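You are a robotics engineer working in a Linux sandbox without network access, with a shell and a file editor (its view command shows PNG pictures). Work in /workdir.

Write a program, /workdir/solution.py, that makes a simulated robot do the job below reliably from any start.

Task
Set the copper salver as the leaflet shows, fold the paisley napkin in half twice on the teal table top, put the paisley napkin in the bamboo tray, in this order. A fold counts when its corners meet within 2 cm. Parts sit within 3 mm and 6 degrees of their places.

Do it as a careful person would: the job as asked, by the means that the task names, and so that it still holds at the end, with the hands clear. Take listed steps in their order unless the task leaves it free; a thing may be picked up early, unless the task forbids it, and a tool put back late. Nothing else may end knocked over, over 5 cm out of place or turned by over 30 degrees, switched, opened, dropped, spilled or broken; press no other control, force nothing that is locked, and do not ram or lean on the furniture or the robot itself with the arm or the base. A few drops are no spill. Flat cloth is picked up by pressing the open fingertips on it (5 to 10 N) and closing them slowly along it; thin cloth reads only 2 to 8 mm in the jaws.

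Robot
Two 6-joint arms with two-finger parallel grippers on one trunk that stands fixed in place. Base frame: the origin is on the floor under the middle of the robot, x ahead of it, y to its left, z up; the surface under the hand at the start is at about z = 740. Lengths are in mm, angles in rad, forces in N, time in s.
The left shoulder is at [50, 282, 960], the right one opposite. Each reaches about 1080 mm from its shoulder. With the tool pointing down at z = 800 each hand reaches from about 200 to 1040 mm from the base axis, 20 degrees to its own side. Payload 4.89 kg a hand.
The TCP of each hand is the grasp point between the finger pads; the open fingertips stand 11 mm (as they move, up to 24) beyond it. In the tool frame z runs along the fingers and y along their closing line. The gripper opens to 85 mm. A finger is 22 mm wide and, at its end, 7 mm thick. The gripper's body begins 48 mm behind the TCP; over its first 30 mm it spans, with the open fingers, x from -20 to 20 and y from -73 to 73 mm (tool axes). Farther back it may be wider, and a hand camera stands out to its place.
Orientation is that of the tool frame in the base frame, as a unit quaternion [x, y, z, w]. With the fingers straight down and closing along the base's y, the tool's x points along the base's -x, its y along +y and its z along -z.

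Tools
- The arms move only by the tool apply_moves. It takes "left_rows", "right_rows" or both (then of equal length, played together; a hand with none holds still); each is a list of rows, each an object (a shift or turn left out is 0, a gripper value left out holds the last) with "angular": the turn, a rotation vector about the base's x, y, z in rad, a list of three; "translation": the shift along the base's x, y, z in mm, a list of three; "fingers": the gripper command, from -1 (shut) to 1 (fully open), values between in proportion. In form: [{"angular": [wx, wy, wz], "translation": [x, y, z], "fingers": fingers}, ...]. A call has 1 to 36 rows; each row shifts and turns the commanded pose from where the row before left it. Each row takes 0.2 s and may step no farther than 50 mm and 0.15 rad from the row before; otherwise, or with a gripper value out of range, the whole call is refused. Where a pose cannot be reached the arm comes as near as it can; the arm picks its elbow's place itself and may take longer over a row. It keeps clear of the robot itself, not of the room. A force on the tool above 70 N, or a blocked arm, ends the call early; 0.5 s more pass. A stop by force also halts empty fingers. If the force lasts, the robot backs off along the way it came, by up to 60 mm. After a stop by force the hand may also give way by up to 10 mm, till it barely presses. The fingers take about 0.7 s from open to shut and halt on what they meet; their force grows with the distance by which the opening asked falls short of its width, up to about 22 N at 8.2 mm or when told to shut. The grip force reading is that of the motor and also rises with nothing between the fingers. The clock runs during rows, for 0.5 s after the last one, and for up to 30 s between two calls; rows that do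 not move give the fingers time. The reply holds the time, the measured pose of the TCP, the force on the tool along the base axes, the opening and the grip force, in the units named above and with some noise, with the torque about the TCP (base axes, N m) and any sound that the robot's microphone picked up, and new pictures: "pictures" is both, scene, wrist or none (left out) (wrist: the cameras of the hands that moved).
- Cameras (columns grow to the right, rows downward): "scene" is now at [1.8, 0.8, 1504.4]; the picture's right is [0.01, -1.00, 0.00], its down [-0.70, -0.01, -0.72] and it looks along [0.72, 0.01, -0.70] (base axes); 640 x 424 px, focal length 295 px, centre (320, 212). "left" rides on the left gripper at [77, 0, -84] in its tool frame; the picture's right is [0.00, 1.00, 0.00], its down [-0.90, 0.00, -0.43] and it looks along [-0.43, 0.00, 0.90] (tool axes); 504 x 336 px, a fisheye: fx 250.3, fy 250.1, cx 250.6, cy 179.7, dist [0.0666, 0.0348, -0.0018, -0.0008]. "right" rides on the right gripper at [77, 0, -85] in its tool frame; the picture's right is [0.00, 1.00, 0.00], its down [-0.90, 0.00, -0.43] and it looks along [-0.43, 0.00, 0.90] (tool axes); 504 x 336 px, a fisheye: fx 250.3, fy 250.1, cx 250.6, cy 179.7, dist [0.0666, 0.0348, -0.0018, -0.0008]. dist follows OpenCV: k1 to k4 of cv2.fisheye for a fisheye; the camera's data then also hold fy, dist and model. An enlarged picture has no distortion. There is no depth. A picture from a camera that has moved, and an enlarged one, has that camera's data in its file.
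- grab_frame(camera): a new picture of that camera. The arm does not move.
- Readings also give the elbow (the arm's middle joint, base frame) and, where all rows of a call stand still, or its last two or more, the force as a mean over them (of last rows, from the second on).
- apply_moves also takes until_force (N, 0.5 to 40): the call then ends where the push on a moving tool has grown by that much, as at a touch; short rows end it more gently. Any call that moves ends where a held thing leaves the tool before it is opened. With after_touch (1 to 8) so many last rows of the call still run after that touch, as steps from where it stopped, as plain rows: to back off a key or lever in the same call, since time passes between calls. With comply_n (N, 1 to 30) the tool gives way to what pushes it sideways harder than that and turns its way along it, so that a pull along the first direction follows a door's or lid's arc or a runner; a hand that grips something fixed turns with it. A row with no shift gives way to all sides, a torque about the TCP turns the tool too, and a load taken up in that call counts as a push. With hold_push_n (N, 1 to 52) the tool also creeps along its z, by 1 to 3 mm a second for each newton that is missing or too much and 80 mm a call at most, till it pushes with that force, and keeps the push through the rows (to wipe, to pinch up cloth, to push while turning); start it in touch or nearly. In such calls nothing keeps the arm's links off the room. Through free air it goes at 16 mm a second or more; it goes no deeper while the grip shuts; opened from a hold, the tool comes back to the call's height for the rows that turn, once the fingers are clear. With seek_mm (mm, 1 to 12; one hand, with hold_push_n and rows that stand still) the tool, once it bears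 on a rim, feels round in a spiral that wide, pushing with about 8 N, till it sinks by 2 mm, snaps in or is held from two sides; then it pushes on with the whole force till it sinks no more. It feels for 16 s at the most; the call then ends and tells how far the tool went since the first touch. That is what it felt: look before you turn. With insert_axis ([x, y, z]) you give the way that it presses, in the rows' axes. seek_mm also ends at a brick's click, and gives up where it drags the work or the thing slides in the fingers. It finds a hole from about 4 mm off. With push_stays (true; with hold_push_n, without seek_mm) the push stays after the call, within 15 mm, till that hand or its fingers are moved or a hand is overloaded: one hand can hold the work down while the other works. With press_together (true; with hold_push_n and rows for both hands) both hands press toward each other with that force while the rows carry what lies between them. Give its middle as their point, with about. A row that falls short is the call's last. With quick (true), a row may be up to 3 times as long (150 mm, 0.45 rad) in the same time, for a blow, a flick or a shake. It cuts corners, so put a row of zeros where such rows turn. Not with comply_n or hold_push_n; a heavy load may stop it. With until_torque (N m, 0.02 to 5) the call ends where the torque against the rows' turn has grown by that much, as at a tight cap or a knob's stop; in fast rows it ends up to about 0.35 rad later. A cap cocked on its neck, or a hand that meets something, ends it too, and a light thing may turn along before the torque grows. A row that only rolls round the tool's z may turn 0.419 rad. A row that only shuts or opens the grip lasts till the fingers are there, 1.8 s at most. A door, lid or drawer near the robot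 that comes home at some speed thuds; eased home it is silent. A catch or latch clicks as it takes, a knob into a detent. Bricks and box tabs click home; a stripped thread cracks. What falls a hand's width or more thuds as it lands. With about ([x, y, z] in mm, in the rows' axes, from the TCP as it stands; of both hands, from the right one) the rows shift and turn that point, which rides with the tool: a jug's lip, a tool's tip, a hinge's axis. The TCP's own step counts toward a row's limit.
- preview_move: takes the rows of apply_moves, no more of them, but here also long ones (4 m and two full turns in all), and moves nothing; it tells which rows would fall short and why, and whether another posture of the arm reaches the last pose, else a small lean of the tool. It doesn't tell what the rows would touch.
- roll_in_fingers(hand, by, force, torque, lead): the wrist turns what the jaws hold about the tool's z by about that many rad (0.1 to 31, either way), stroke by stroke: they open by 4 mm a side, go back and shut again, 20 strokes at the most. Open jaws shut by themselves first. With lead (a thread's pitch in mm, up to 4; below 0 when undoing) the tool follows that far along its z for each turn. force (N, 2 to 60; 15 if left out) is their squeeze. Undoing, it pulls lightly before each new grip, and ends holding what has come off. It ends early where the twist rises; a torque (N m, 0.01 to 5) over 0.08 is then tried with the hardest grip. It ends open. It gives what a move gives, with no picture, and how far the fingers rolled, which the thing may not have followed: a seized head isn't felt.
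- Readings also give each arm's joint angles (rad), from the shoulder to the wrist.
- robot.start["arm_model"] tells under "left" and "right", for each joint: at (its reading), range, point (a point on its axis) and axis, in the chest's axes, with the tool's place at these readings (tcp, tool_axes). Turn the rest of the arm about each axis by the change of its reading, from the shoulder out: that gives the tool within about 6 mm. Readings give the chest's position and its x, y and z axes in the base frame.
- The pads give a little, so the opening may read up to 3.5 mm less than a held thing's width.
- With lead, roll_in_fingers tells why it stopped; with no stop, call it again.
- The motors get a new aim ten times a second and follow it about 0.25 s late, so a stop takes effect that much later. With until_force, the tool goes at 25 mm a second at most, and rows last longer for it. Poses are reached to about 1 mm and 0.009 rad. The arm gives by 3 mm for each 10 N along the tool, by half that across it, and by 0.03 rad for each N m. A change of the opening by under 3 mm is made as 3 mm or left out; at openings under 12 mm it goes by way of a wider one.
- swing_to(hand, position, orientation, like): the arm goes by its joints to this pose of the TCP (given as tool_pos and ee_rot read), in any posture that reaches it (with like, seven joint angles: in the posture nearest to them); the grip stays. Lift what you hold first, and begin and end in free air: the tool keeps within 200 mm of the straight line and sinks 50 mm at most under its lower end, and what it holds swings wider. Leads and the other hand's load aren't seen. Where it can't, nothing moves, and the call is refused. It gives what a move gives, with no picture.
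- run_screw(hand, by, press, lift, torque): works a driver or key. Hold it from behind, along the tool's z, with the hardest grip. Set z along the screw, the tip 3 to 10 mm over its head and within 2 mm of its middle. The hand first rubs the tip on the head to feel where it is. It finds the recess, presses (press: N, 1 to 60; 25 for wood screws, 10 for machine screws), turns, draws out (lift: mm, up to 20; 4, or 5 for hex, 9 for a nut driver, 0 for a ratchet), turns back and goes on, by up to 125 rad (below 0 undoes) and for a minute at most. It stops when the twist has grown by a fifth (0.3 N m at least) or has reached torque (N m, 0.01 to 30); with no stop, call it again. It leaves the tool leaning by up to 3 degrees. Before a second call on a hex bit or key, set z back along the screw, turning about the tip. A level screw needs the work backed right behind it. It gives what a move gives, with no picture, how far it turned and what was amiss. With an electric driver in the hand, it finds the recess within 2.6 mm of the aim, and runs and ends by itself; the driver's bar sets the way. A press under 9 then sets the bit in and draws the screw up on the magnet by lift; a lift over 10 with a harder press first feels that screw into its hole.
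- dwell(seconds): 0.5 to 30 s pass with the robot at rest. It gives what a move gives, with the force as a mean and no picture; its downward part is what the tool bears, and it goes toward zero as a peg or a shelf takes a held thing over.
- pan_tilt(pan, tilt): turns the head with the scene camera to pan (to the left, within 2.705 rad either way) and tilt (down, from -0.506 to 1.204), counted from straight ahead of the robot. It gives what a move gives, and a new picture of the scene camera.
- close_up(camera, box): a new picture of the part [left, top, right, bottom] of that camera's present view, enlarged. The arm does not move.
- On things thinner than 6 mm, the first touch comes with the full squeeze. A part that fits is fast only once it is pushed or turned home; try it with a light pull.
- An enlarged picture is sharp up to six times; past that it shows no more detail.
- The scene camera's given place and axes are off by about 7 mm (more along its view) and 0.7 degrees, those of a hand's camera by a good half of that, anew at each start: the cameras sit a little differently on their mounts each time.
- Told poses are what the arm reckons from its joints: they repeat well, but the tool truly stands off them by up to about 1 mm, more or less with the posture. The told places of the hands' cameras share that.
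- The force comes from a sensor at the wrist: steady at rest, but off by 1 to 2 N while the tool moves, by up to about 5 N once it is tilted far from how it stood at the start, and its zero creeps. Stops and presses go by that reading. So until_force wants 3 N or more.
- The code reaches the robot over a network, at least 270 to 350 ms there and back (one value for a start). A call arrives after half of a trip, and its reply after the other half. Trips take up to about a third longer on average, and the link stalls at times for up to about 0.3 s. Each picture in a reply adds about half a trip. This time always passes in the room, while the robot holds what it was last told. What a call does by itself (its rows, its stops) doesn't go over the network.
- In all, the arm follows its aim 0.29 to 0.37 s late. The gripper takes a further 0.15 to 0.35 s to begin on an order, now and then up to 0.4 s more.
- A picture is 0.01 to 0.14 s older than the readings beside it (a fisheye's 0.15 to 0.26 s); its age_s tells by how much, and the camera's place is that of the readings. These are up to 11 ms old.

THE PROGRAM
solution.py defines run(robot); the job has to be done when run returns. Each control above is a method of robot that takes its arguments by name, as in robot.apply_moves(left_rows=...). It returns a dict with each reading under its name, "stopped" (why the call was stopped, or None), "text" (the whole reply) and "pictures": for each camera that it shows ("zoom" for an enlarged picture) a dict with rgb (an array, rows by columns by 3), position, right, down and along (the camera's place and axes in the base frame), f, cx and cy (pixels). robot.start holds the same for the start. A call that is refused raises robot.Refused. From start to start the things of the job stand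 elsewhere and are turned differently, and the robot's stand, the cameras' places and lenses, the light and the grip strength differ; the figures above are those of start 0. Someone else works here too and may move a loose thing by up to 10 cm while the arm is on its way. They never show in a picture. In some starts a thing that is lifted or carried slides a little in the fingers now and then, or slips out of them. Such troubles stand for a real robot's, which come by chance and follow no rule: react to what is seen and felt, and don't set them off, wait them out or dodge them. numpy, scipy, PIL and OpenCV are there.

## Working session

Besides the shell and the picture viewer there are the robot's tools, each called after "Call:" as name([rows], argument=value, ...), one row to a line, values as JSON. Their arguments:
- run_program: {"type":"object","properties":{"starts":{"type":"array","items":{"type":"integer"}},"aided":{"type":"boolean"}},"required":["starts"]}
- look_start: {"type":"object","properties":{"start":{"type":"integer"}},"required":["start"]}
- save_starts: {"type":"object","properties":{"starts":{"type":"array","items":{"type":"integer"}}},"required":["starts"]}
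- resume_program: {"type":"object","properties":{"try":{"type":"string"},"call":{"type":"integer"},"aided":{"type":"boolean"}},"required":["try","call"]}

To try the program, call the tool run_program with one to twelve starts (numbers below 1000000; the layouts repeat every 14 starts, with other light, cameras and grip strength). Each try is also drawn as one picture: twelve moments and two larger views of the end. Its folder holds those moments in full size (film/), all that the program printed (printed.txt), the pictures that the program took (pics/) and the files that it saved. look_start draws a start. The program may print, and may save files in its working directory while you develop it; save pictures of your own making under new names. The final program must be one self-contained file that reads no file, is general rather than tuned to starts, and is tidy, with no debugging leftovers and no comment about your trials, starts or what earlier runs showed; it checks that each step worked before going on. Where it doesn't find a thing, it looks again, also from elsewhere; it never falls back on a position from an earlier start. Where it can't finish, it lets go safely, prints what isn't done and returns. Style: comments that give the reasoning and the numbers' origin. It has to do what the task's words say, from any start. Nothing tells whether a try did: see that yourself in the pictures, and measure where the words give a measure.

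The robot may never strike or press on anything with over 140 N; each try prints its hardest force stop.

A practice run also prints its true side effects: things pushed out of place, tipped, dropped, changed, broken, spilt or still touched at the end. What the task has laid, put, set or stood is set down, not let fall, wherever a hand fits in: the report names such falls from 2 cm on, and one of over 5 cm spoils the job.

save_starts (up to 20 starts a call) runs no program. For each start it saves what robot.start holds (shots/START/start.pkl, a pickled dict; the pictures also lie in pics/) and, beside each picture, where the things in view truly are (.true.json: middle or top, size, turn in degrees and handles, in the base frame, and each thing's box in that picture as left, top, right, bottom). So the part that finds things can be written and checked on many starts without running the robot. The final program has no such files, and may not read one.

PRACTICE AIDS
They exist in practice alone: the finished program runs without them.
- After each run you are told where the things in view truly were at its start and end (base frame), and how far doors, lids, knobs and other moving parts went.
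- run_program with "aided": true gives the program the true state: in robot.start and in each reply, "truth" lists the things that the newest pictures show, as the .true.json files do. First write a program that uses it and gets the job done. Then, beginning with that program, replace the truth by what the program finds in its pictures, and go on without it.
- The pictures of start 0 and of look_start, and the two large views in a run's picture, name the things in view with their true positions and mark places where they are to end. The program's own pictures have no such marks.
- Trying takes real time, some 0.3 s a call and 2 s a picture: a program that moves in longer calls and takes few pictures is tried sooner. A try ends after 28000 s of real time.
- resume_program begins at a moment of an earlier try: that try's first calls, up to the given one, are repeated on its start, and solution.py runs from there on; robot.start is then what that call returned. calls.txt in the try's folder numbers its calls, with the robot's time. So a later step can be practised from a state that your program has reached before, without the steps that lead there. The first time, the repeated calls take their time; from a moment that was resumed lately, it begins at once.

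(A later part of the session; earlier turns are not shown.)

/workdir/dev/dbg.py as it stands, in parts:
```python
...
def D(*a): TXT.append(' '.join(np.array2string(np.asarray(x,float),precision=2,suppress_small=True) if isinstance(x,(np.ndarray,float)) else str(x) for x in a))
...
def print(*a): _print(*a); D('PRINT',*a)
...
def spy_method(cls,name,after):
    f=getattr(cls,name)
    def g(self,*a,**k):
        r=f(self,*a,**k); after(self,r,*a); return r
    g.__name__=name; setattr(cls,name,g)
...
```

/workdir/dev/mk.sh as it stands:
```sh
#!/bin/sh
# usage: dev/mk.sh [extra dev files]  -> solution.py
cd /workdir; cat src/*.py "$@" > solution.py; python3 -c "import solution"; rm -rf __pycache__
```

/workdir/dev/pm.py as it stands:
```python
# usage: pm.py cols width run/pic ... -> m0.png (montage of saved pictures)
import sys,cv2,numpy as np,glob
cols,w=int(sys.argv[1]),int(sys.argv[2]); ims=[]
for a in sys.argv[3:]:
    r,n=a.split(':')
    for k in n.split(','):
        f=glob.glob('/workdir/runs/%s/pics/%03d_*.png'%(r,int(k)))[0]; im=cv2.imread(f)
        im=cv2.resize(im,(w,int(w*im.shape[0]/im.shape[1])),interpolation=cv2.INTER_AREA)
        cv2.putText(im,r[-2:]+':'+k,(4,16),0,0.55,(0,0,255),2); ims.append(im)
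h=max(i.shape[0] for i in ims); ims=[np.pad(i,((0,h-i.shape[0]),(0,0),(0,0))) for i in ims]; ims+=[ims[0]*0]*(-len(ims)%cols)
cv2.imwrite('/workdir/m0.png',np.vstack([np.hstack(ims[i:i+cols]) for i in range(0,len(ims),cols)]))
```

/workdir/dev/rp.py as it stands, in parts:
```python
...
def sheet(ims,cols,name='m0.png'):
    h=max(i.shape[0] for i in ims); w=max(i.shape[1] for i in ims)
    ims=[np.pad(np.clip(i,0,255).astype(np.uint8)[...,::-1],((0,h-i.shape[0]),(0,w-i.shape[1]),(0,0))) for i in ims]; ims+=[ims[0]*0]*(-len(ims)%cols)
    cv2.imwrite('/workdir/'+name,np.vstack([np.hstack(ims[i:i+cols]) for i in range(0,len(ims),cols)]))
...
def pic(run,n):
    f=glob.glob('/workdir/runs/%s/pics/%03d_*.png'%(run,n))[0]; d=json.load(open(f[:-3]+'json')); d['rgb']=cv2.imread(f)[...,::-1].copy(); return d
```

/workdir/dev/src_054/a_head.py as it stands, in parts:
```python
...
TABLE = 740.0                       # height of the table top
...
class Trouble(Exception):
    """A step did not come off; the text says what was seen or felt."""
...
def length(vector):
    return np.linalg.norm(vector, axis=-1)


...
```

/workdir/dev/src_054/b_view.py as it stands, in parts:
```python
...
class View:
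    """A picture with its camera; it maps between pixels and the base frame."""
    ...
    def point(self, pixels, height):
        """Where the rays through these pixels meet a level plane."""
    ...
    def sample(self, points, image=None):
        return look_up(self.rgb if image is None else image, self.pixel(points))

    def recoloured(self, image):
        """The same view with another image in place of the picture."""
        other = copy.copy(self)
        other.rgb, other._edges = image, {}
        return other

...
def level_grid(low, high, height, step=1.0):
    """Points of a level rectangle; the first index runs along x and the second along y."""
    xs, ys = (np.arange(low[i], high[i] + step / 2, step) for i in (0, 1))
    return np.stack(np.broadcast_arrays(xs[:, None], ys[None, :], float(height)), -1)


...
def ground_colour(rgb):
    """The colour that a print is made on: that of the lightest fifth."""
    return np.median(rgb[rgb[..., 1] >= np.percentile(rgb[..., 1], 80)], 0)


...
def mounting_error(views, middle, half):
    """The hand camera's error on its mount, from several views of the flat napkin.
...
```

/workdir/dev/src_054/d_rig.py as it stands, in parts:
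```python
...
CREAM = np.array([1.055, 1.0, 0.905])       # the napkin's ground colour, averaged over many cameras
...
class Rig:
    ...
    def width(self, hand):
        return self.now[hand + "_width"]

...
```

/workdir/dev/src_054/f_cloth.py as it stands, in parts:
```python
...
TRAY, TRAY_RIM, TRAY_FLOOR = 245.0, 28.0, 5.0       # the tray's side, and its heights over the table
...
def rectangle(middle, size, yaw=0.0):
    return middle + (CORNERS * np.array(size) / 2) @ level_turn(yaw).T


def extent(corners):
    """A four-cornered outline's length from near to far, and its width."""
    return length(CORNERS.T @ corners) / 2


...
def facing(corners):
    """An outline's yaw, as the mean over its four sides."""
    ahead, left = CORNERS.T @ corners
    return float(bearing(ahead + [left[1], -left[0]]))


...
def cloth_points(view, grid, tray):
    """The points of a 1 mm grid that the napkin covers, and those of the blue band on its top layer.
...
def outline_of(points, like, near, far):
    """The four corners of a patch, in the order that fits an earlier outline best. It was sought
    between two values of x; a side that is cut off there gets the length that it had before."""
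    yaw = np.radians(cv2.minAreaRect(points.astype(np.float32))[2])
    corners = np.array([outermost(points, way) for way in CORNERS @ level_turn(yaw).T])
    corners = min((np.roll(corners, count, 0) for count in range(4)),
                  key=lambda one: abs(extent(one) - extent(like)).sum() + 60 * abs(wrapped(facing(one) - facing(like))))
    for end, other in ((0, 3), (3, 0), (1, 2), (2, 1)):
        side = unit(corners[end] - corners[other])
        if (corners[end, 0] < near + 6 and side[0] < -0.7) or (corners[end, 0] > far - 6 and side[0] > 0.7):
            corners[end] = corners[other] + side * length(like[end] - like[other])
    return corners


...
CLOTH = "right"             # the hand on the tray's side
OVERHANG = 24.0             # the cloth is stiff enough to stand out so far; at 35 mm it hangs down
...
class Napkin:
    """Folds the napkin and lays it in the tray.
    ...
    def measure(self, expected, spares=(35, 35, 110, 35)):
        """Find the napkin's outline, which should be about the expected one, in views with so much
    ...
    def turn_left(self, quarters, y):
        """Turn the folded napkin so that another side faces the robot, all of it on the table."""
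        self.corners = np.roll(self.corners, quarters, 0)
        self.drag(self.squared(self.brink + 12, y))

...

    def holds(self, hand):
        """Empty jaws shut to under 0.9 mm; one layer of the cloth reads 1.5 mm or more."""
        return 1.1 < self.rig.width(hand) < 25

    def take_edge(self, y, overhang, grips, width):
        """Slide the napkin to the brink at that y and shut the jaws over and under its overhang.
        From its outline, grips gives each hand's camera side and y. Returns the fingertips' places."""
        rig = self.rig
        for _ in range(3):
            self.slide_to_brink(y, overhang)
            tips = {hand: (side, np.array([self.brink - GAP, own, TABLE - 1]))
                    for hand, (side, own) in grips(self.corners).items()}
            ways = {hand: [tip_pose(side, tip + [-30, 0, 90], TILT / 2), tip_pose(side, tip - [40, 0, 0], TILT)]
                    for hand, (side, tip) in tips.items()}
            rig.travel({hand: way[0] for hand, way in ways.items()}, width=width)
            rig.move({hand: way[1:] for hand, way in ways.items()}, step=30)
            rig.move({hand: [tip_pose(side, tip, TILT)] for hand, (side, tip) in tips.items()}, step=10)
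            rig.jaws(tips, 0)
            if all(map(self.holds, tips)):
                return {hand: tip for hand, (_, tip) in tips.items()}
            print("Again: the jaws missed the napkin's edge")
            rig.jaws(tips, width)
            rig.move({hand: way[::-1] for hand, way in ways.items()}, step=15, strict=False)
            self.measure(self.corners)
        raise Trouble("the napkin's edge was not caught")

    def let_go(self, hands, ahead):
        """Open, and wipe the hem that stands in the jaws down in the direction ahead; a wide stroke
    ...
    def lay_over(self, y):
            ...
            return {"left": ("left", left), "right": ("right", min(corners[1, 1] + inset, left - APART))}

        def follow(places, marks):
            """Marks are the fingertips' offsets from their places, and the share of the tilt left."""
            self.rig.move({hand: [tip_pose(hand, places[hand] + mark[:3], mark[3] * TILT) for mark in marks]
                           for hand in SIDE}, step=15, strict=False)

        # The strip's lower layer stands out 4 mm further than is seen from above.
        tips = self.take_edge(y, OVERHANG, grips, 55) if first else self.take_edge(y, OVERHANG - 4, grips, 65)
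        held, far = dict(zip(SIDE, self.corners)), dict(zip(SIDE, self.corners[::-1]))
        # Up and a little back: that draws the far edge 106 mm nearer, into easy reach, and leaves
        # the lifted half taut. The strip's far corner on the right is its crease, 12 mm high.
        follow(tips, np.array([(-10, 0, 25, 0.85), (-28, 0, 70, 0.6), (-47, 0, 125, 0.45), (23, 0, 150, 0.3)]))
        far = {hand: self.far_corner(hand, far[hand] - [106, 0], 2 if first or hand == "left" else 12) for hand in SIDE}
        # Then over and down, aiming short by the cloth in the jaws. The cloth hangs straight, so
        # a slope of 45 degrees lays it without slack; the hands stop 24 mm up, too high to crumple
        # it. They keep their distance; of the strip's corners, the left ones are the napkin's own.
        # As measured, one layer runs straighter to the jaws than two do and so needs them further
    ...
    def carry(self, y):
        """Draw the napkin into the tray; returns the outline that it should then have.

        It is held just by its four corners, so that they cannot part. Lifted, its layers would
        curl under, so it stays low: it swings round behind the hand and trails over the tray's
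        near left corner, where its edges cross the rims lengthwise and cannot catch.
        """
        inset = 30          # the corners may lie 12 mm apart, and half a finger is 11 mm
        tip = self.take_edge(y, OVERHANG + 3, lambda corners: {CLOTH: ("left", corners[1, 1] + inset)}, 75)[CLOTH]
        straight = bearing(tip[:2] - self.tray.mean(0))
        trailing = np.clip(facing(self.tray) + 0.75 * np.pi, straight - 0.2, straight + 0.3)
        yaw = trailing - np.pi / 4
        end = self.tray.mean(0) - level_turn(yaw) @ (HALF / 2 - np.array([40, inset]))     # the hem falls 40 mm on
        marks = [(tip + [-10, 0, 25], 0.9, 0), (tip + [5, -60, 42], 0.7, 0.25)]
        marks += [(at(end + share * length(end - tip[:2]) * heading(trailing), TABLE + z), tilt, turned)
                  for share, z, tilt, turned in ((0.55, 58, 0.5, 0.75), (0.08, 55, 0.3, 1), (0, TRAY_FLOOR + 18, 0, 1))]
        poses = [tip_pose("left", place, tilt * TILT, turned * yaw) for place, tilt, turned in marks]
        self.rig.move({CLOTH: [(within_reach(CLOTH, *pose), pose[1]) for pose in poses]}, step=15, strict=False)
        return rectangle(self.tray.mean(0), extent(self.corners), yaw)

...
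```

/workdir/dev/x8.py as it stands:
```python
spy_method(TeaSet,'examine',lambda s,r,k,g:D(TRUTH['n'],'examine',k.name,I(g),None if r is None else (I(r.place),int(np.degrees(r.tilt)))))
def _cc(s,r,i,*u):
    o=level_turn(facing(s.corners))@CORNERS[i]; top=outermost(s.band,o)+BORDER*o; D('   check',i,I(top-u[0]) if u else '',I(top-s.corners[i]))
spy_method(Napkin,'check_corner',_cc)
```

View /workdir/m0.png

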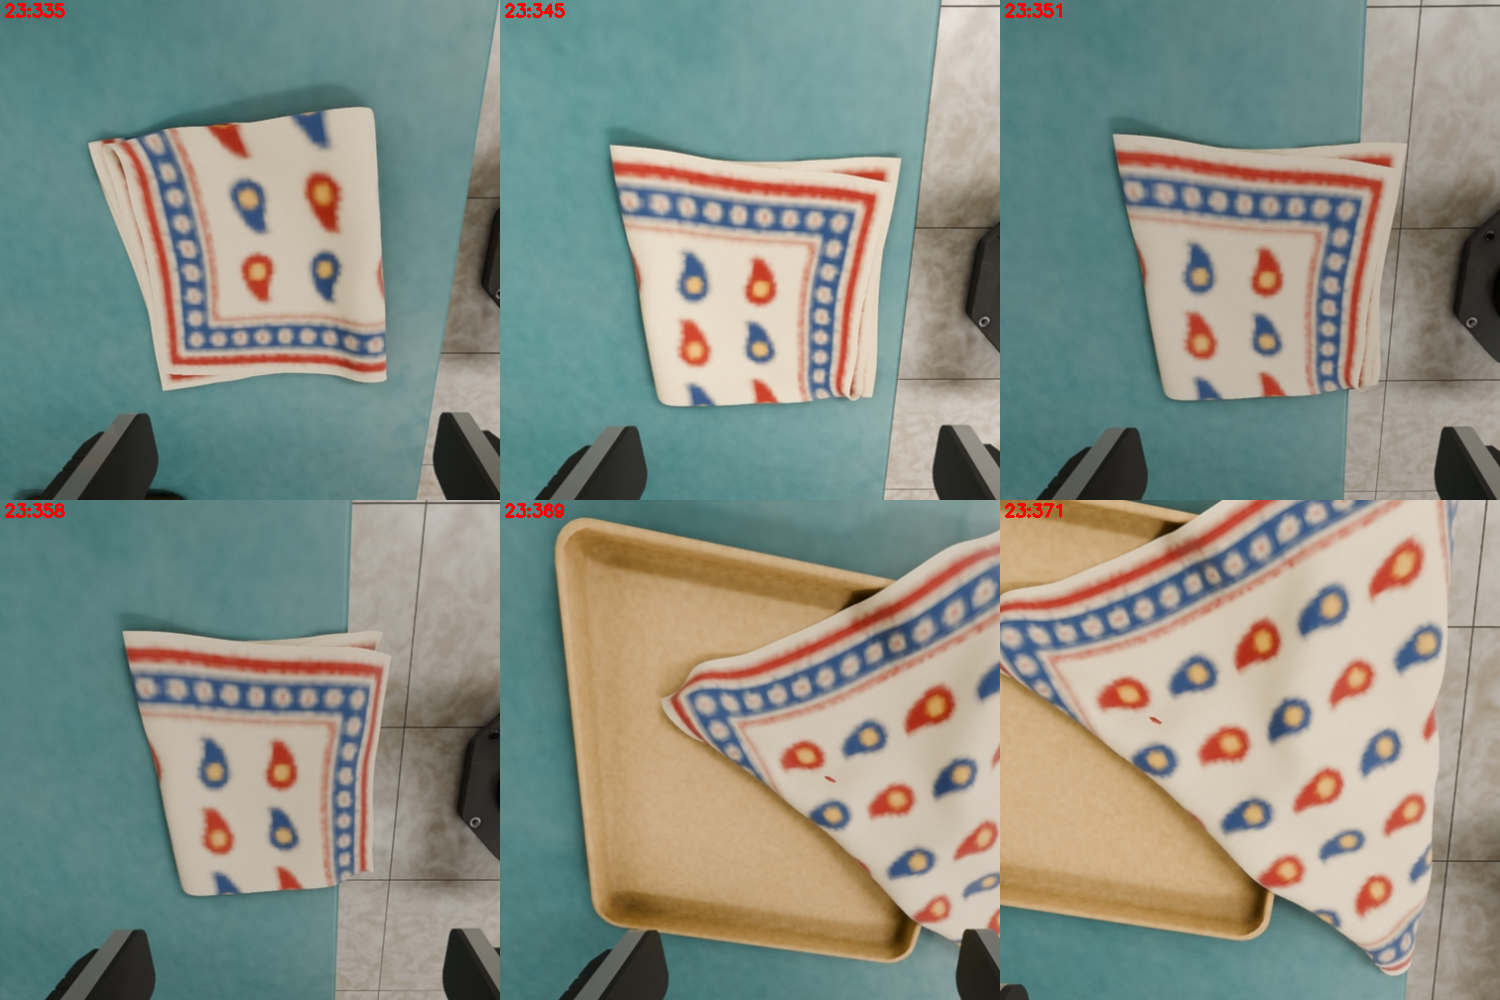

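```bash
cd /workdir; for d in runs/052_* runs/049_* runs/051_* runs/042_*; do echo -n "${d#runs/} "; grep -B1 -E '^[0-9]+ scoop' $d/dbg.txt | grep -v '^--' | sed -E 's/^[0-9]+ seen \[\[(-?[0-9]+),-?[0-9]+\],\[(-?[0-9]+),.*/(\1 \2)/; s/^[0-9]+ scoop//; s/^ +d03.*/()/' | tr '\n' ' '; echo; done
python3 dev/pm.py 4 400 054_start112:343 054_start118:320 054_start120:315 054_start121:315 054_start122:343 054_start124:314 054_start125:322 054_start127:363 054_start128:343 054_start129:338 054_start130:346 054_start123:358
```

```text
052_start106 (-26 -28)  [1.6, 1.6] (-18 -17)  [1.9, 1.9] (-26 -26)  [3.6] 
052_start107 (-23 -26)  [1.9, 1.6] (-20 -17)  [2.9, 2.4] (-23 -26)  [4.5] 
052_start108 (-25 -24)  [1.5, 1.5] (-21 -15)  [2.0, 2.0] (-26 -24)  [3.2] 
052_start109 (-25 -25)  [1.7, 1.7] (-18 -14)  [2.0, 2.0] (-29 -24)  [3.2] 
052_start110 (-24 -25)  [1.5, 1.5] (-19 -17)  [2.0, 2.0] (-25 -24)  [3.6] 
052_start111 (-24 -26)  [1.6, 2.1] (-19 -13)  [2.1, 2.3] (-25 -28)  [4.8] 
052_start113 (-26 -27)  [1.5, 1.5] (-18 -16)  [2.0, 2.4] (-27 -26)  [4.1] 
052_start114 (-24 -27)  [1.6, 1.6] (-21 -14)  [2.0, 2.0] (-26 -25)  [4.0] 
052_start115 (-25 -26)  [1.6, 1.9] (-22 -15)  [1.9, 1.9] (-28 -24)  [4.1] 
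052_start116 (-20 -27)  [1.6, 1.6] (-20 -15)  [2.4, 1.9] (-24 -28)  [3.5] 
052_start117 (-22 -26)  [1.6, 1.6] (-20 -16)  [1.9, 1.9] (-27 -24)  [3.7] 
052_start119 (-24 -27)  [1.7, 1.7] (-21 -15)  [2.0, 2.0] (-27 -24)  [3.6] 
049_start100 (-29 -23)  [1.6, 1.6] ()  [1.9, 1.9] (-39 -14)  [3.8] 
049_start101 (-25 -26)  [1.6, 1.6] (-20 -13)  [1.9, 1.9] (-25 -27)  [3.5] 
049_start102 (-25 -27)  [1.6, 1.6] (-19 -17)  [1.9, 1.9] (-25 -28)  [3.5] 
049_start103 (-24 -26)  [1.5, 1.9] (-19 -14)  [1.9, 1.9] (-21 -27)  [3.7] 
049_start104 (-25 -26)  [1.6, 1.6] (-18 -15)  [1.9, 1.9] (-24 -29)  [3.5] 
049_start105 (-27 -26)  [1.6, 1.6] (-19 -17)  [1.9, 2.4] (-24 -26)  [4.0] 
049_start94 (-22 -25)  [1.7, 1.9] (-21 -13)  [1.9, 1.9] (-24 -28)  [4.3] 
049_start95 (-23 -25)  [2.0, 2.0] (-19 -14)  [2.8, 2.4] (-25 -26)  [4.4] 
049_start96 (-24 -25)  [1.5, 1.5] (-19 -17)  [2.1, 2.1] (-24 -26)  [3.9] 
049_start97 (-24 -27)  [1.5, 1.5] (-17 -16)  [2.0, 2.0] (-23 -28)  [4.1] 
049_start98 (-24 -26)  [1.6, 1.6] (-18 -20)  [2.0, 2.0] (-28 -25)  [4.4] 
049_start99 (-27 -26)  [1.6, 1.6] (-21 -16)  [2.3, 2.1] (-23 -26)  [3.6] 
051_start103 (-23 -30)  [3.7] 
042_start82 (-24 -26)  [1.6, 1.6] (-17 -18)  [2.0, 2.0] (-25 -21)  [4.0] 
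042_start83 (-26 -26)  [1.5, 1.5] (-21 -16)  [2.1, 2.1] (-21 -23)  [3.6] 
042_start84 (-25 -25)  [2.0, 2.0] (-20 -15)  [2.4, 2.4] (-22 -23)  [4.0] 
042_start85 (-26 -26)  [1.7, 1.7] (-21 -18)  [2.3, 2.1] (-23 -22)  [4.0] 
042_start86 (-26 -22)  [1.6, 1.6] (-20 -12)  [2.0, 2.3] (-21 -23)  [4.3] 
042_start87 (-26 -24)  [1.4, 1.4] (-26 -13)  [2.2, 2.2] (-22 -23)  [3.2] 
042_start88 (-24 -26)  [1.8, 2.1] (-25 -15)  [2.1, 2.1] (-19 -25)  [3.8] 
042_start89 (-25 -26)  [1.5, 1.5] (-20 -14)  [2.1, 2.1] (-24 -21)  [3.6] 
042_start90 (-25 -25)  [1.5, 1.5] (-20 -15)  [2.0, 2.4] (-23 -20)  [3.6] 
042_start91 (-25 -25)  [1.6, 1.6] (-20 -16)  [1.9, 1.9] (-24 -21)  [3.8] 
042_start92 (-25 -26)  [2.0, 1.5] (-19 -16)  [2.4, 2.0] (-23 -24)  [3.6] 
042_start93 (-26 -27)  [1.5, 1.9] (-21 -17)  [1.9, 2.3] (-22 -21)  [4.2] 
```

View /workdir/m0.png

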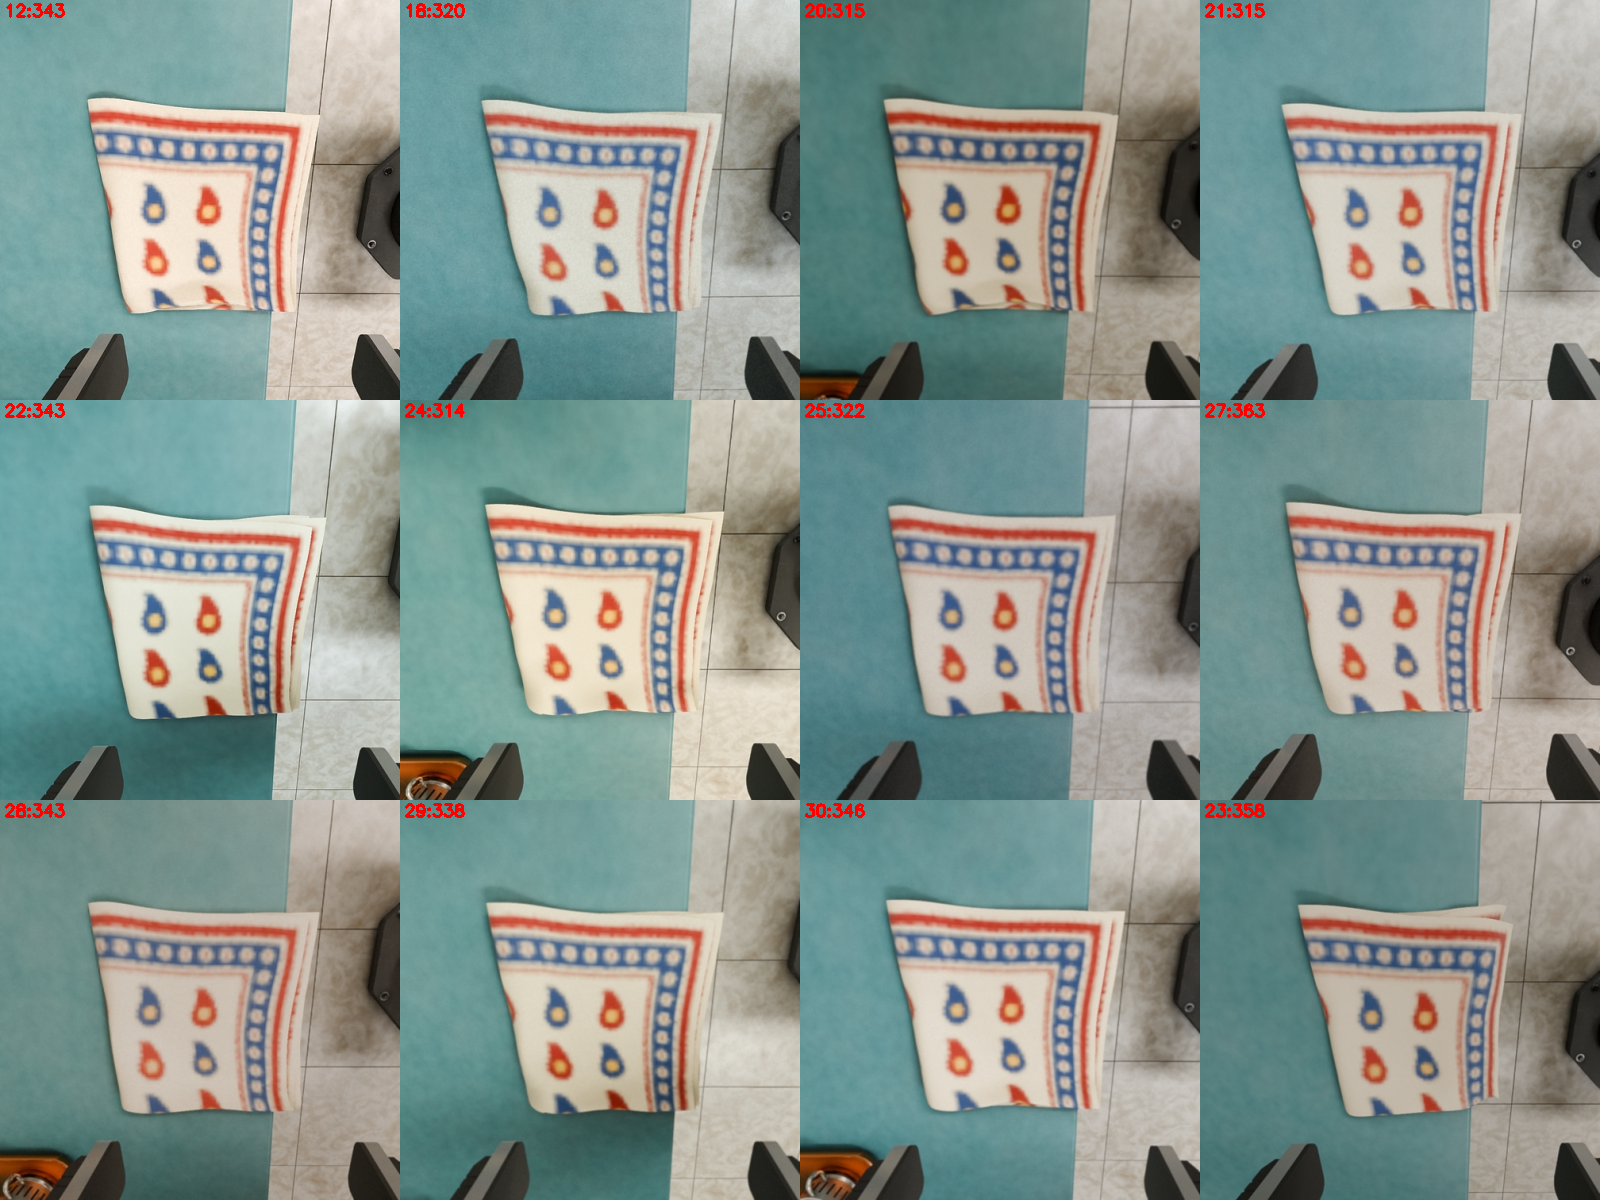

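```bash
cd /workdir; ls runs/054_start123/pics/*png | xargs -n1 basename | tail -32 | tr '\n' ' '; cat > dev/g14.py <<'E'
exec(open('/workdir/dev/rp.py').read())
run='054_start123'
fs=sorted(glob.glob('/workdir/runs/%s/pics/*_right.png'%run)); ns=[int(os.path.basename(f)[:3]) for f in fs]; ns=[n for n in ns if n>0]
print(ns)
M=np.array([[0,1,0],[-0.9,0,-0.43],[-0.43,0,0.9]]); M=M/length(M)[:,None]
def tool(p): return np.array([p['right'],p['down'],p['along']]).T@M
vs=[View(pic(run,n),tool(pic(run,n))) for n in ns[:8]]
mid=np.array([819-75,-131-70.]); err=mounting_error(vs,mid,110); cr=ground_colour(vs[0].sample(level_grid(mid-50,mid+50,TABLE))); gains=CREAM*cr[1]/cr; print(err,gains)
T=tool(pic(run,ns[-1]))
brink=588.5; tray=rectangle(np.array([791,-551.]),(TRAY,TRAY),-.17)
like=rectangle(np.array([700,-100.]),(172,172)); ims=[]
for n in (335,345,351,358):
    p=pic(run,n); v=View(p,T,err).recoloured(np.clip(p['rgb']*gains,0,255).astype(np.float32))
    y=v.point(np.array([v.rgb.shape[1]/2,v.rgb.shape[0]/2]),742)[1].round()
    grid=level_grid((brink+3,y-330),(brink+600,y+330),742); P,B=cloth_points(v,grid,tray)
    c=outline_of(P,like,brink+3,brink+600); print(n,(c-[brink,0]).round().tolist(),np.degrees(facing(c)).round(1),extent(c)); like=c
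    g=level_grid((brink-50,y-150),(brink+250,y+150),742); im=v.sample(g).astype(np.uint8); m=np.zeros(g.shape[:2],np.uint8); k=np.round(P-g[0,0,:2]).astype(int).clip(0,300); m[k[:,0],k[:,1]]=1
    im[(m>0)&~ndimage.binary_erosion(m)]=(255,0,255)
    for q in c: cv2.circle(im,tuple(np.round(q-g[0,0,:2]).astype(int)[::-1].tolist()),3,(0,0,0),-1)
    ims.append(im[::-1,::-1])
sheet(ims,4)
E
python3 dev/g14.py
```

```text
261_left.png 262_zoom.png 264_scene.png 266_right.png 268_right.png 270_right.png 272_right.png 274_right.png 276_right.png 278_right.png 280_right.png 283_right.png 285_right.png 287_zoom.png 289_zoom.png 296_zoom.png 302_zoom.png 303_zoom.png 309_zoom.png 316_zoom.png 322_zoom.png 329_zoom.png 330_zoom.png 335_zoom.png 337_right.png 345_zoom.png 351_zoom.png 358_zoom.png 369_zoom.png 371_zoom.png 373_zoom.png 375_zoom.png [266, 268, 270, 272, 274, 276, 278, 280, 283, 285, 337]
[-4.83  4.06  3.39 -0.   -0.01  0.  ] [0.99 1.   1.03]
335 [[42.0, -34.0], [65.0, -212.0], [231.0, -195.0], [216.0, -26.0]] 5.2 [170.46 174.54]
345 [[21.0, -81.0], [16.0, -249.0], [191.0, -257.0], [190.0, -77.0]] -0.7 [172.01 174.01]
351 [[-25.0, -93.0], [-26.0, -256.0], [149.0, -263.0], [144.0, -82.0]] 0.6 [171.87 171.77]
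358 [[-46.0, -91.0], [-40.0, -258.0], [135.0, -261.0], [123.0, -81.0]] 2.0 [172.   173.99]
```

View /workdir/m0.png

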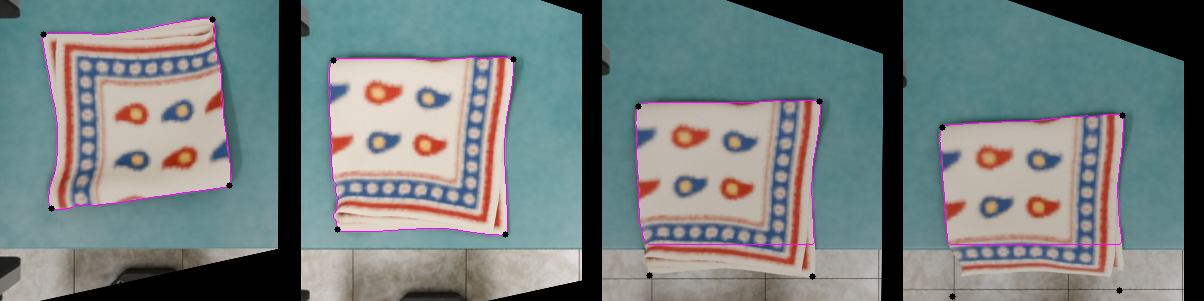

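```bash
cd /workdir; cat >> dev/g14.py <<'E'
p=pic(run,351); v=View(p,T,err).recoloured(np.clip(p['rgb']*gains,0,255).astype(np.float32))
for b in np.arange(586.5,591,0.5):
    P,B=cloth_points(v,level_grid((b+3,-500),(b+600,160),742),tray)
    c=outline_of(P,like,-1e9,1e9); print(b,(c[:2,0]-b-3).round(1),P[:,0].min()-b-3)
E
python3 dev/g14.py | tail -9; cat dev/bed.py dev/x7.py dev/bedcfg.py; grep -B12 -E '^[0-9]+ scoop \[3.8' runs/049_start100/dbg.txt | cut -c1-110
```

```text
586.5 [4. 4.] 3.0
587.0 [4. 4.] 3.0
587.5 [4. 4.] 3.0
588.0 [4. 4.] 3.0
588.5 [4. 4.] 3.0
589.0 [5. 4.] 3.0
589.5 [5. 4.] 3.0
590.0 [4. 4.] 3.0
590.5 [4.7 4. ] 3.0
# usage: bed.py RUN CALL -> dev/bedcfg.py for x7.py
import sys,re
T=open('/workdir/runs/%s/dbg.txt'%sys.argv[1]).read(); n=int(sys.argv[2])
v=lambda s:[float(x) for x in s.split()]
cal={m[1]:(v(m[2]),v(m[3])) for m in re.finditer(r'calib (\w+) \[([^]]*)\] \[([^]]*)\]',T)}
br=float(re.search(r'brink ([\d.]+)',T)[1]); tray=eval(re.search(r'tray (\S+)',T)[1])
seen=[eval(m[2]) for m in re.finditer(r'(\d+) seen (\S+)',T) if int(m[1])<=n][-1]
open('/workdir/dev/bedcfg.py','w').write('CFG=%r\n'%dict(err={h:c[0] for h,c in cal.items()},gains={h:c[1] for h,c in cal.items()},brink=br,tray=tray,seen=seen))

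# resume test-bed: carry of the folded napkin (042_start88 call 271)
IMS=[]
def resumed(robot,err,gains):
    rig=Rig.__new__(Rig); rig.robot=robot; rig.now=robot.dwell(seconds=0.5)
    rig.error={h:np.array(err[h])*[1,1,1,1e-3,1e-3,1e-3] for h in SIDE}; rig.gains={h:np.array(gains[h]) for h in SIDE}
    rig.mount={h:(robot.grab_frame(camera=h)['pictures'][h],rig.place(h),rig.rotation(h)) for h in SIDE}
    TRUTH['rig']=rig; TRUTH['scene']=View(robot.grab_frame(camera='scene')['pictures']['scene'])
    return rig
def tell(rig,tag):
    R=rig.rotation(CLOTH); tip=rig.place(CLOTH)+25*R[:,2]
    u,v=np.clip(TRUTH['scene'].pixel(at(tip+[20,50,0],770)),[55,45],[585,379]).astype(int).tolist()
    im=rig.robot.close_up(camera='scene',box=[u-54,v-42,u+54,v+42])['pictures']['zoom']['rgb'][...,::-1].copy()
    im=cv2.resize(im,(360,280),interpolation=cv2.INTER_AREA); cv2.putText(im,str(len(IMS)),(4,16),0,.55,(0,0,255),2); IMS.append(im)
    t=tnap(); C=np.array(t['own_corners'])
    _print(len(IMS)-1,tag,'w %.1f'%rig.width(CLOTH),'tip',I(tip),'tray',[I(np.array(t['top'][:2])) for t in TRUTH['t'] if t['name']=='guest basket'],'MAX %.0f'%max(length(a-c) for a in C for c in C))
def save(cols=4):
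    ims=IMS+[IMS[0]*0]*(-len(IMS)%cols)
    cv2.imwrite('seq.png',np.vstack([np.hstack(ims[i:i+cols]) for i in range(0,len(ims),cols)]))
def _run(robot):
    rig=resumed(robot,CFG['err'],CFG['gains']); o=[CFG['brink'],0]
    N=Napkin(rig,Table(CFG['brink'],600),Salver(np.array([878.,330]),0),np.zeros(2),np.array(CFG['tray'],float))
    N.measure_tray()
    N.measure(np.array(CFG['seen'])+o)
    f=Rig.move
    def g(self,ways,**k):
        who=sys._getframe(1).f_code.co_name
        if who!='carry': return f(self,ways,**k)
        for i,p in enumerate(ways[CLOTH]):
            if i in SPLIT:
                a=self.legs(CLOTH,[p])
                for one in np.linspace(*a,4)[1:3]: f(self,{CLOTH:[(one[:3],turn(one[3:6])@pointing_down(one[6]))]},**k); tell(self,'mid')
            f(self,{CLOTH:[p]},**k)
            if i: tell(self,'leg%d'%i)
    Rig.move=g
    y=N.corners[:,1].mean()+SHIFT
    try:
        N.measure(N.attempt([CLOTH], heading(facing(N.tray) - np.pi / 2), lambda: N.carry(y)))
        tell(rig,'end')
    finally: save()
    hide(rig)
SPLIT=(2,3); SHIFT=0
CFG={'err': {'right': [-4.25, -1.78, 3.96, -3.07, -7.65, -3.19], 'left': [4.7, -1.65, 3.68, -2.51, 1.19, -3.37]}, 'gains': {'right': [1.01, 1.0, 1.01], 'left': [1.03, 1.0, 1.0]}, 'brink': 589.5, 'tray': [783, -421], 'seen': [[-21, -78], [-27, -243], [149, -251], [144, -68]]}
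SHIFT=115
   d03 [1,3] d12 [-3,-6]
143 scoop [1.9, 1.9]
145 far l [149,0] exp [0,0] 1.6
146 far r [193,-163] exp [0,0] T [[21,12],[206,-37],[211,-32],[18,9]] 1.9
153 seen [[21,-7],[41,-187],[209,-198],[209,-32]] T [[164,1],[206,-37],[211,-32],[160,-2]] top 30
   top [161,-7] [182,-183]
   d03 [4,3] d12 [-5,-5] d32 [-51,30] MAX 59
tray [911,-445] err [0,1] 0
162 seen [[0,91],[19,-77],[211,-76],[168,86]] T [[65,-107],[21,-73],[18,-79],[70,-104]] top 48
   d03 [-5,-3] d12 [3,6] d32 [52,-25] MAX 58
170 seen [[-39,97],[20,-101],[168,-86],[129,96]] T [[20,-104],[-20,-67],[-23,-72],[25,-102]] top 39
176 seen [[-39,113],[-14,-88],[135,-96],[128,91]] T [[-12,-91],[-37,-49],[-25,-56],[-7,-90]] top 35
180 scoop [3.8]
```

```bash
cd /workdir; python3 - <<'E'
def edit(p,*pairs):
    s=open(p).read()
    for a,b in pairs:
        assert s.count(a)==1,(a,s.count(a)); s=s.replace(a,b)
    open(p,'w').write(s)
edit('src/f_cloth.py',
("""        if (corners[end, 0] < near + 6 and side[0] < -0.7) or (corners[end, 0] > far - 6 and side[0] > 0.7):
""","""        # Smoothing takes 3 mm off a cut and rounds its ends, so the corner's neighbours have a say.
        nearby = points[length(points - corners[end]) < 30, 0]
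        if (any(nearby < near + 5) and side[0] < -0.7) or (any(nearby > far - 5) and side[0] > 0.7):
"""),
('''    def holds(self, hand):
        """Empty jaws shut to under 0.9 mm; one layer of the cloth reads 1.5 mm or more."""
        return 1.1 < self.rig.width(hand) < 25

    def take_edge(self, y, overhang, grips, width):
''','''    def holds(self, hand, layers=1):
        """Empty jaws shut to under 0.9 mm; one layer reads 1.4 mm or more, and four 3.2 mm or more."""
        return np.interp(layers, [1, 4], [1.1, 2.85]) < self.rig.width(hand) < 25

    def take_edge(self, y, overhang, grips, width, layers):
'''),
("""            if all(map(self.holds, tips)):
""","""            if all(self.holds(hand, layers) for hand in tips):
"""),
("""            print("Again: the jaws missed the napkin's edge")
""","""            print("Again: the jaws missed the napkin's edge, or some of its layers")
"""),
("""            self.measure(self.corners)
        raise Trouble("the napkin's edge was not caught")
""","""            self.measure(self.corners)
            self.turn_left(0, y)        # back on the table, hanging hems lie flat and all corners show
        raise Trouble("the napkin's edge was not caught")
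"""),
('''        """Turn the folded napkin so that another side faces the robot, all of it on the table."""
''','''        """Bring all of the napkin onto the table at that y, turned by so many quarter turns."""
'''),
("""        tips = self.take_edge(y, OVERHANG, grips, 55) if first else self.take_edge(y, OVERHANG - 4, grips, 65)
""","""        tips = self.take_edge(y, OVERHANG, grips, 55, 1) if first else self.take_edge(y, OVERHANG - 4, grips, 65, 2)
"""),
("""        tip = self.take_edge(y, OVERHANG + 3, lambda corners: {CLOTH: ("left", corners[1, 1] + inset)}, 75)[CLOTH]
""","""        tip = self.take_edge(y, OVERHANG + 3, lambda corners: {CLOTH: ("left", corners[1, 1] + inset)}, 75, 4)[CLOTH]
"""))
E
cat dev/x4run.py dev/lay.py | head -60; grep -h scoop runs/0[34]*/dbg.txt runs/05*/dbg.txt | sed -E 's/^[0-9]+ scoop //' | tr -d '[],' | tr ' ' '\n' | sort -n | uniq -c | tr '\n' ';' | tr -s ' '
```

```text
def _run(robot):
    rig=Rig(robot)
    try:
        table,salver,napkin,tray=get_ready(rig,'right')
        rig.park(); rig.calibrate('left',napkin+[-75,70])
        N=Napkin(rig,table,salver,napkin,tray); N.fold_once(); N.fold_again(); N.lay_in_tray()
    except Trouble as t: print('TROUBLE',t)
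    hide(rig)
LAYOUTS={0: [651.0, -4.0], 1: [626.0, -13.0], 2: [644.0, 64.0], 3: [716.0, 190.0], 4: [676.0, 18.0], 5: [676.0, 85.0], 6: [606.0, 102.0], 7: [674.0, 3.0], 8: [664.0, 20.0], 9: [683.0, 11.0], 10: [705.0, 199.0], 11: [630.0, 33.0], 12: [674.0, 9.0], 13: [711.0, 89.0]}
def layout(robot):
    t=[x for x in robot.start.get("truth") or [] if x["name"]=="paisley napkin"]
    return min(LAYOUTS,key=lambda n:length(np.array(LAYOUTS[n])-t[0]["own_corners"][0][:2])) if t else None
 1 1.2; 15 1.4; 35 1.5; 57 1.6; 26 1.7; 3 1.8; 39 1.9; 60 2.0; 14 2.1; 8 2.2; 15 2.3; 25 2.4; 9 2.5; 2 2.6; 2 2.7; 6 2.8; 7 2.9; 1 3.1; 4 3.2; 12 3.5; 19 3.6; 7 3.7; 9 3.8; 5 3.9; 14 4.0; 5 4.1; 1 4.2; 3 4.3; 4 4.4; 3 4.5; 1 4.8;
```

```bash
cd /workdir; for d in runs/0[2345]*; do [ -f $d/dbg.txt ] && { x=$(grep -E '^[0-9]+ scoop' $d/dbg.txt | sed -E 's/^[0-9]+ scoop //' | tr -d ' ' | tr '\n' ' '); [ -n "$x" ] && echo "${d#runs/} $x"; }; done > /tmp/sc.txt; wc -l /tmp/sc.txt; echo two; awk 'NF>=3{print $3}' /tmp/sc.txt | tr -d '[]' | tr ',' '\n' | sort -n | uniq -c | tr '\n' ';' | tr -s ' '; echo; echo four;  awk 'NF>=4{print $4}' /tmp/sc.txt | tr -d '[]' | sort -n | uniq -c | tr '\n' ';' | tr -s ' '; echo; grep -E '1\.2|1\.4|\[(2\.[0-9]|3\.[012])\]' /tmp/sc.txt
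```

```text
117 /tmp/sc.txt
two
 1 -1972.7; 1 -1922.8; 1 -1912.8; 1 -1462.4; 1 -572.2; 1 -561.9; 1 True-14; 1 True-59; 1 True-60; 1 True-65; 1 True75; 1 True76; 1 1.2; 34 1.9; 45 2.0; 15 2.1; 7 2.2; 19 2.3; 27 2.4; 11 2.5; 2 2.6; 3 2.7; 6 2.8; 8 2.9; 1 3.1; 3 3.2;
four
 1 True-1164.5; 1 True-1183.1; 1 True-1216.7; 1 True-693.2; 1 True373.7; 1 True397.3; 3 3.2; 11 3.5; 19 3.6; 7 3.7; 6 3.8; 5 3.9; 16 4.0; 7 4.1; 1 4.2; 3 4.3; 4 4.4; 3 4.5; 1 4.8;
025_start5 True[79,-233][10.0,2.0] True[-14,-146][2.4,2.4] True[-69][3.2] 
026_start9 True[-14,-323][1.6,1.6] True[-65,-197][2.7,2.0] True[-118][3.1] 
030_start38 [1.4,1.4] [2.2,2.2] [3.6] 
038_start65 [1.4,1.4] [2.9,2.9] [4.3] 
039_start65 [1.4,1.4] [2.9,2.9] [4.0] 
039_start72 [1.6,2.0] [1.2,2.4] 
039_start74 [1.4,1.4] [2.5,2.2] [3.6] 
040_start65 [1.4,1.4] [2.5,2.5] [3.6] 
040_start74 [1.4,1.4] [2.2,2.2] [3.6] 
041_start65 [2.2,1.4] [2.5,2.5] [3.6] 
042_start87 [1.4,1.4] [2.2,2.2] [3.2] 
052_start108 [1.5,1.5] [2.0,2.0] [3.2] 
052_start109 [1.7,1.7] [2.0,2.0] [3.2] 
```

```bash
cd /workdir; cat > dev/x9.py <<'E'

# fuzz: spoil the first slide of each stage (dev only)
_te=Napkin.take_edge; _sl=Napkin.slide_to_brink; FZ={}
def take_edge(s,y,o,g,w,layers):
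    k=int(abs(s.tray[:,1].mean())//20)%2
    FZ['o']={1:-2,2:(-2,o+13)[k],4:o+(17,12)[k]}[layers] if layers not in FZ else None; FZ[layers]=1
    return _te(s,y,o,g,w,layers)
def slide_to_brink(s,y,o):
    bad=FZ.pop('o',None)
    if bad is not None: D('FORCE',bad); o=bad
    return _sl(s,y,o)
Napkin.take_edge=take_edge; Napkin.slide_to_brink=slide_to_brink
spy_method(Napkin,'holds',lambda s,r,h,*a:D('   holds',h[0],s.rig.width(h),*a) if a else None)
E
dev/mk.sh dev/dbg.py dev/x4.py dev/x8.py dev/x9.py dev/x4run.py
```

```text
(no output)
```

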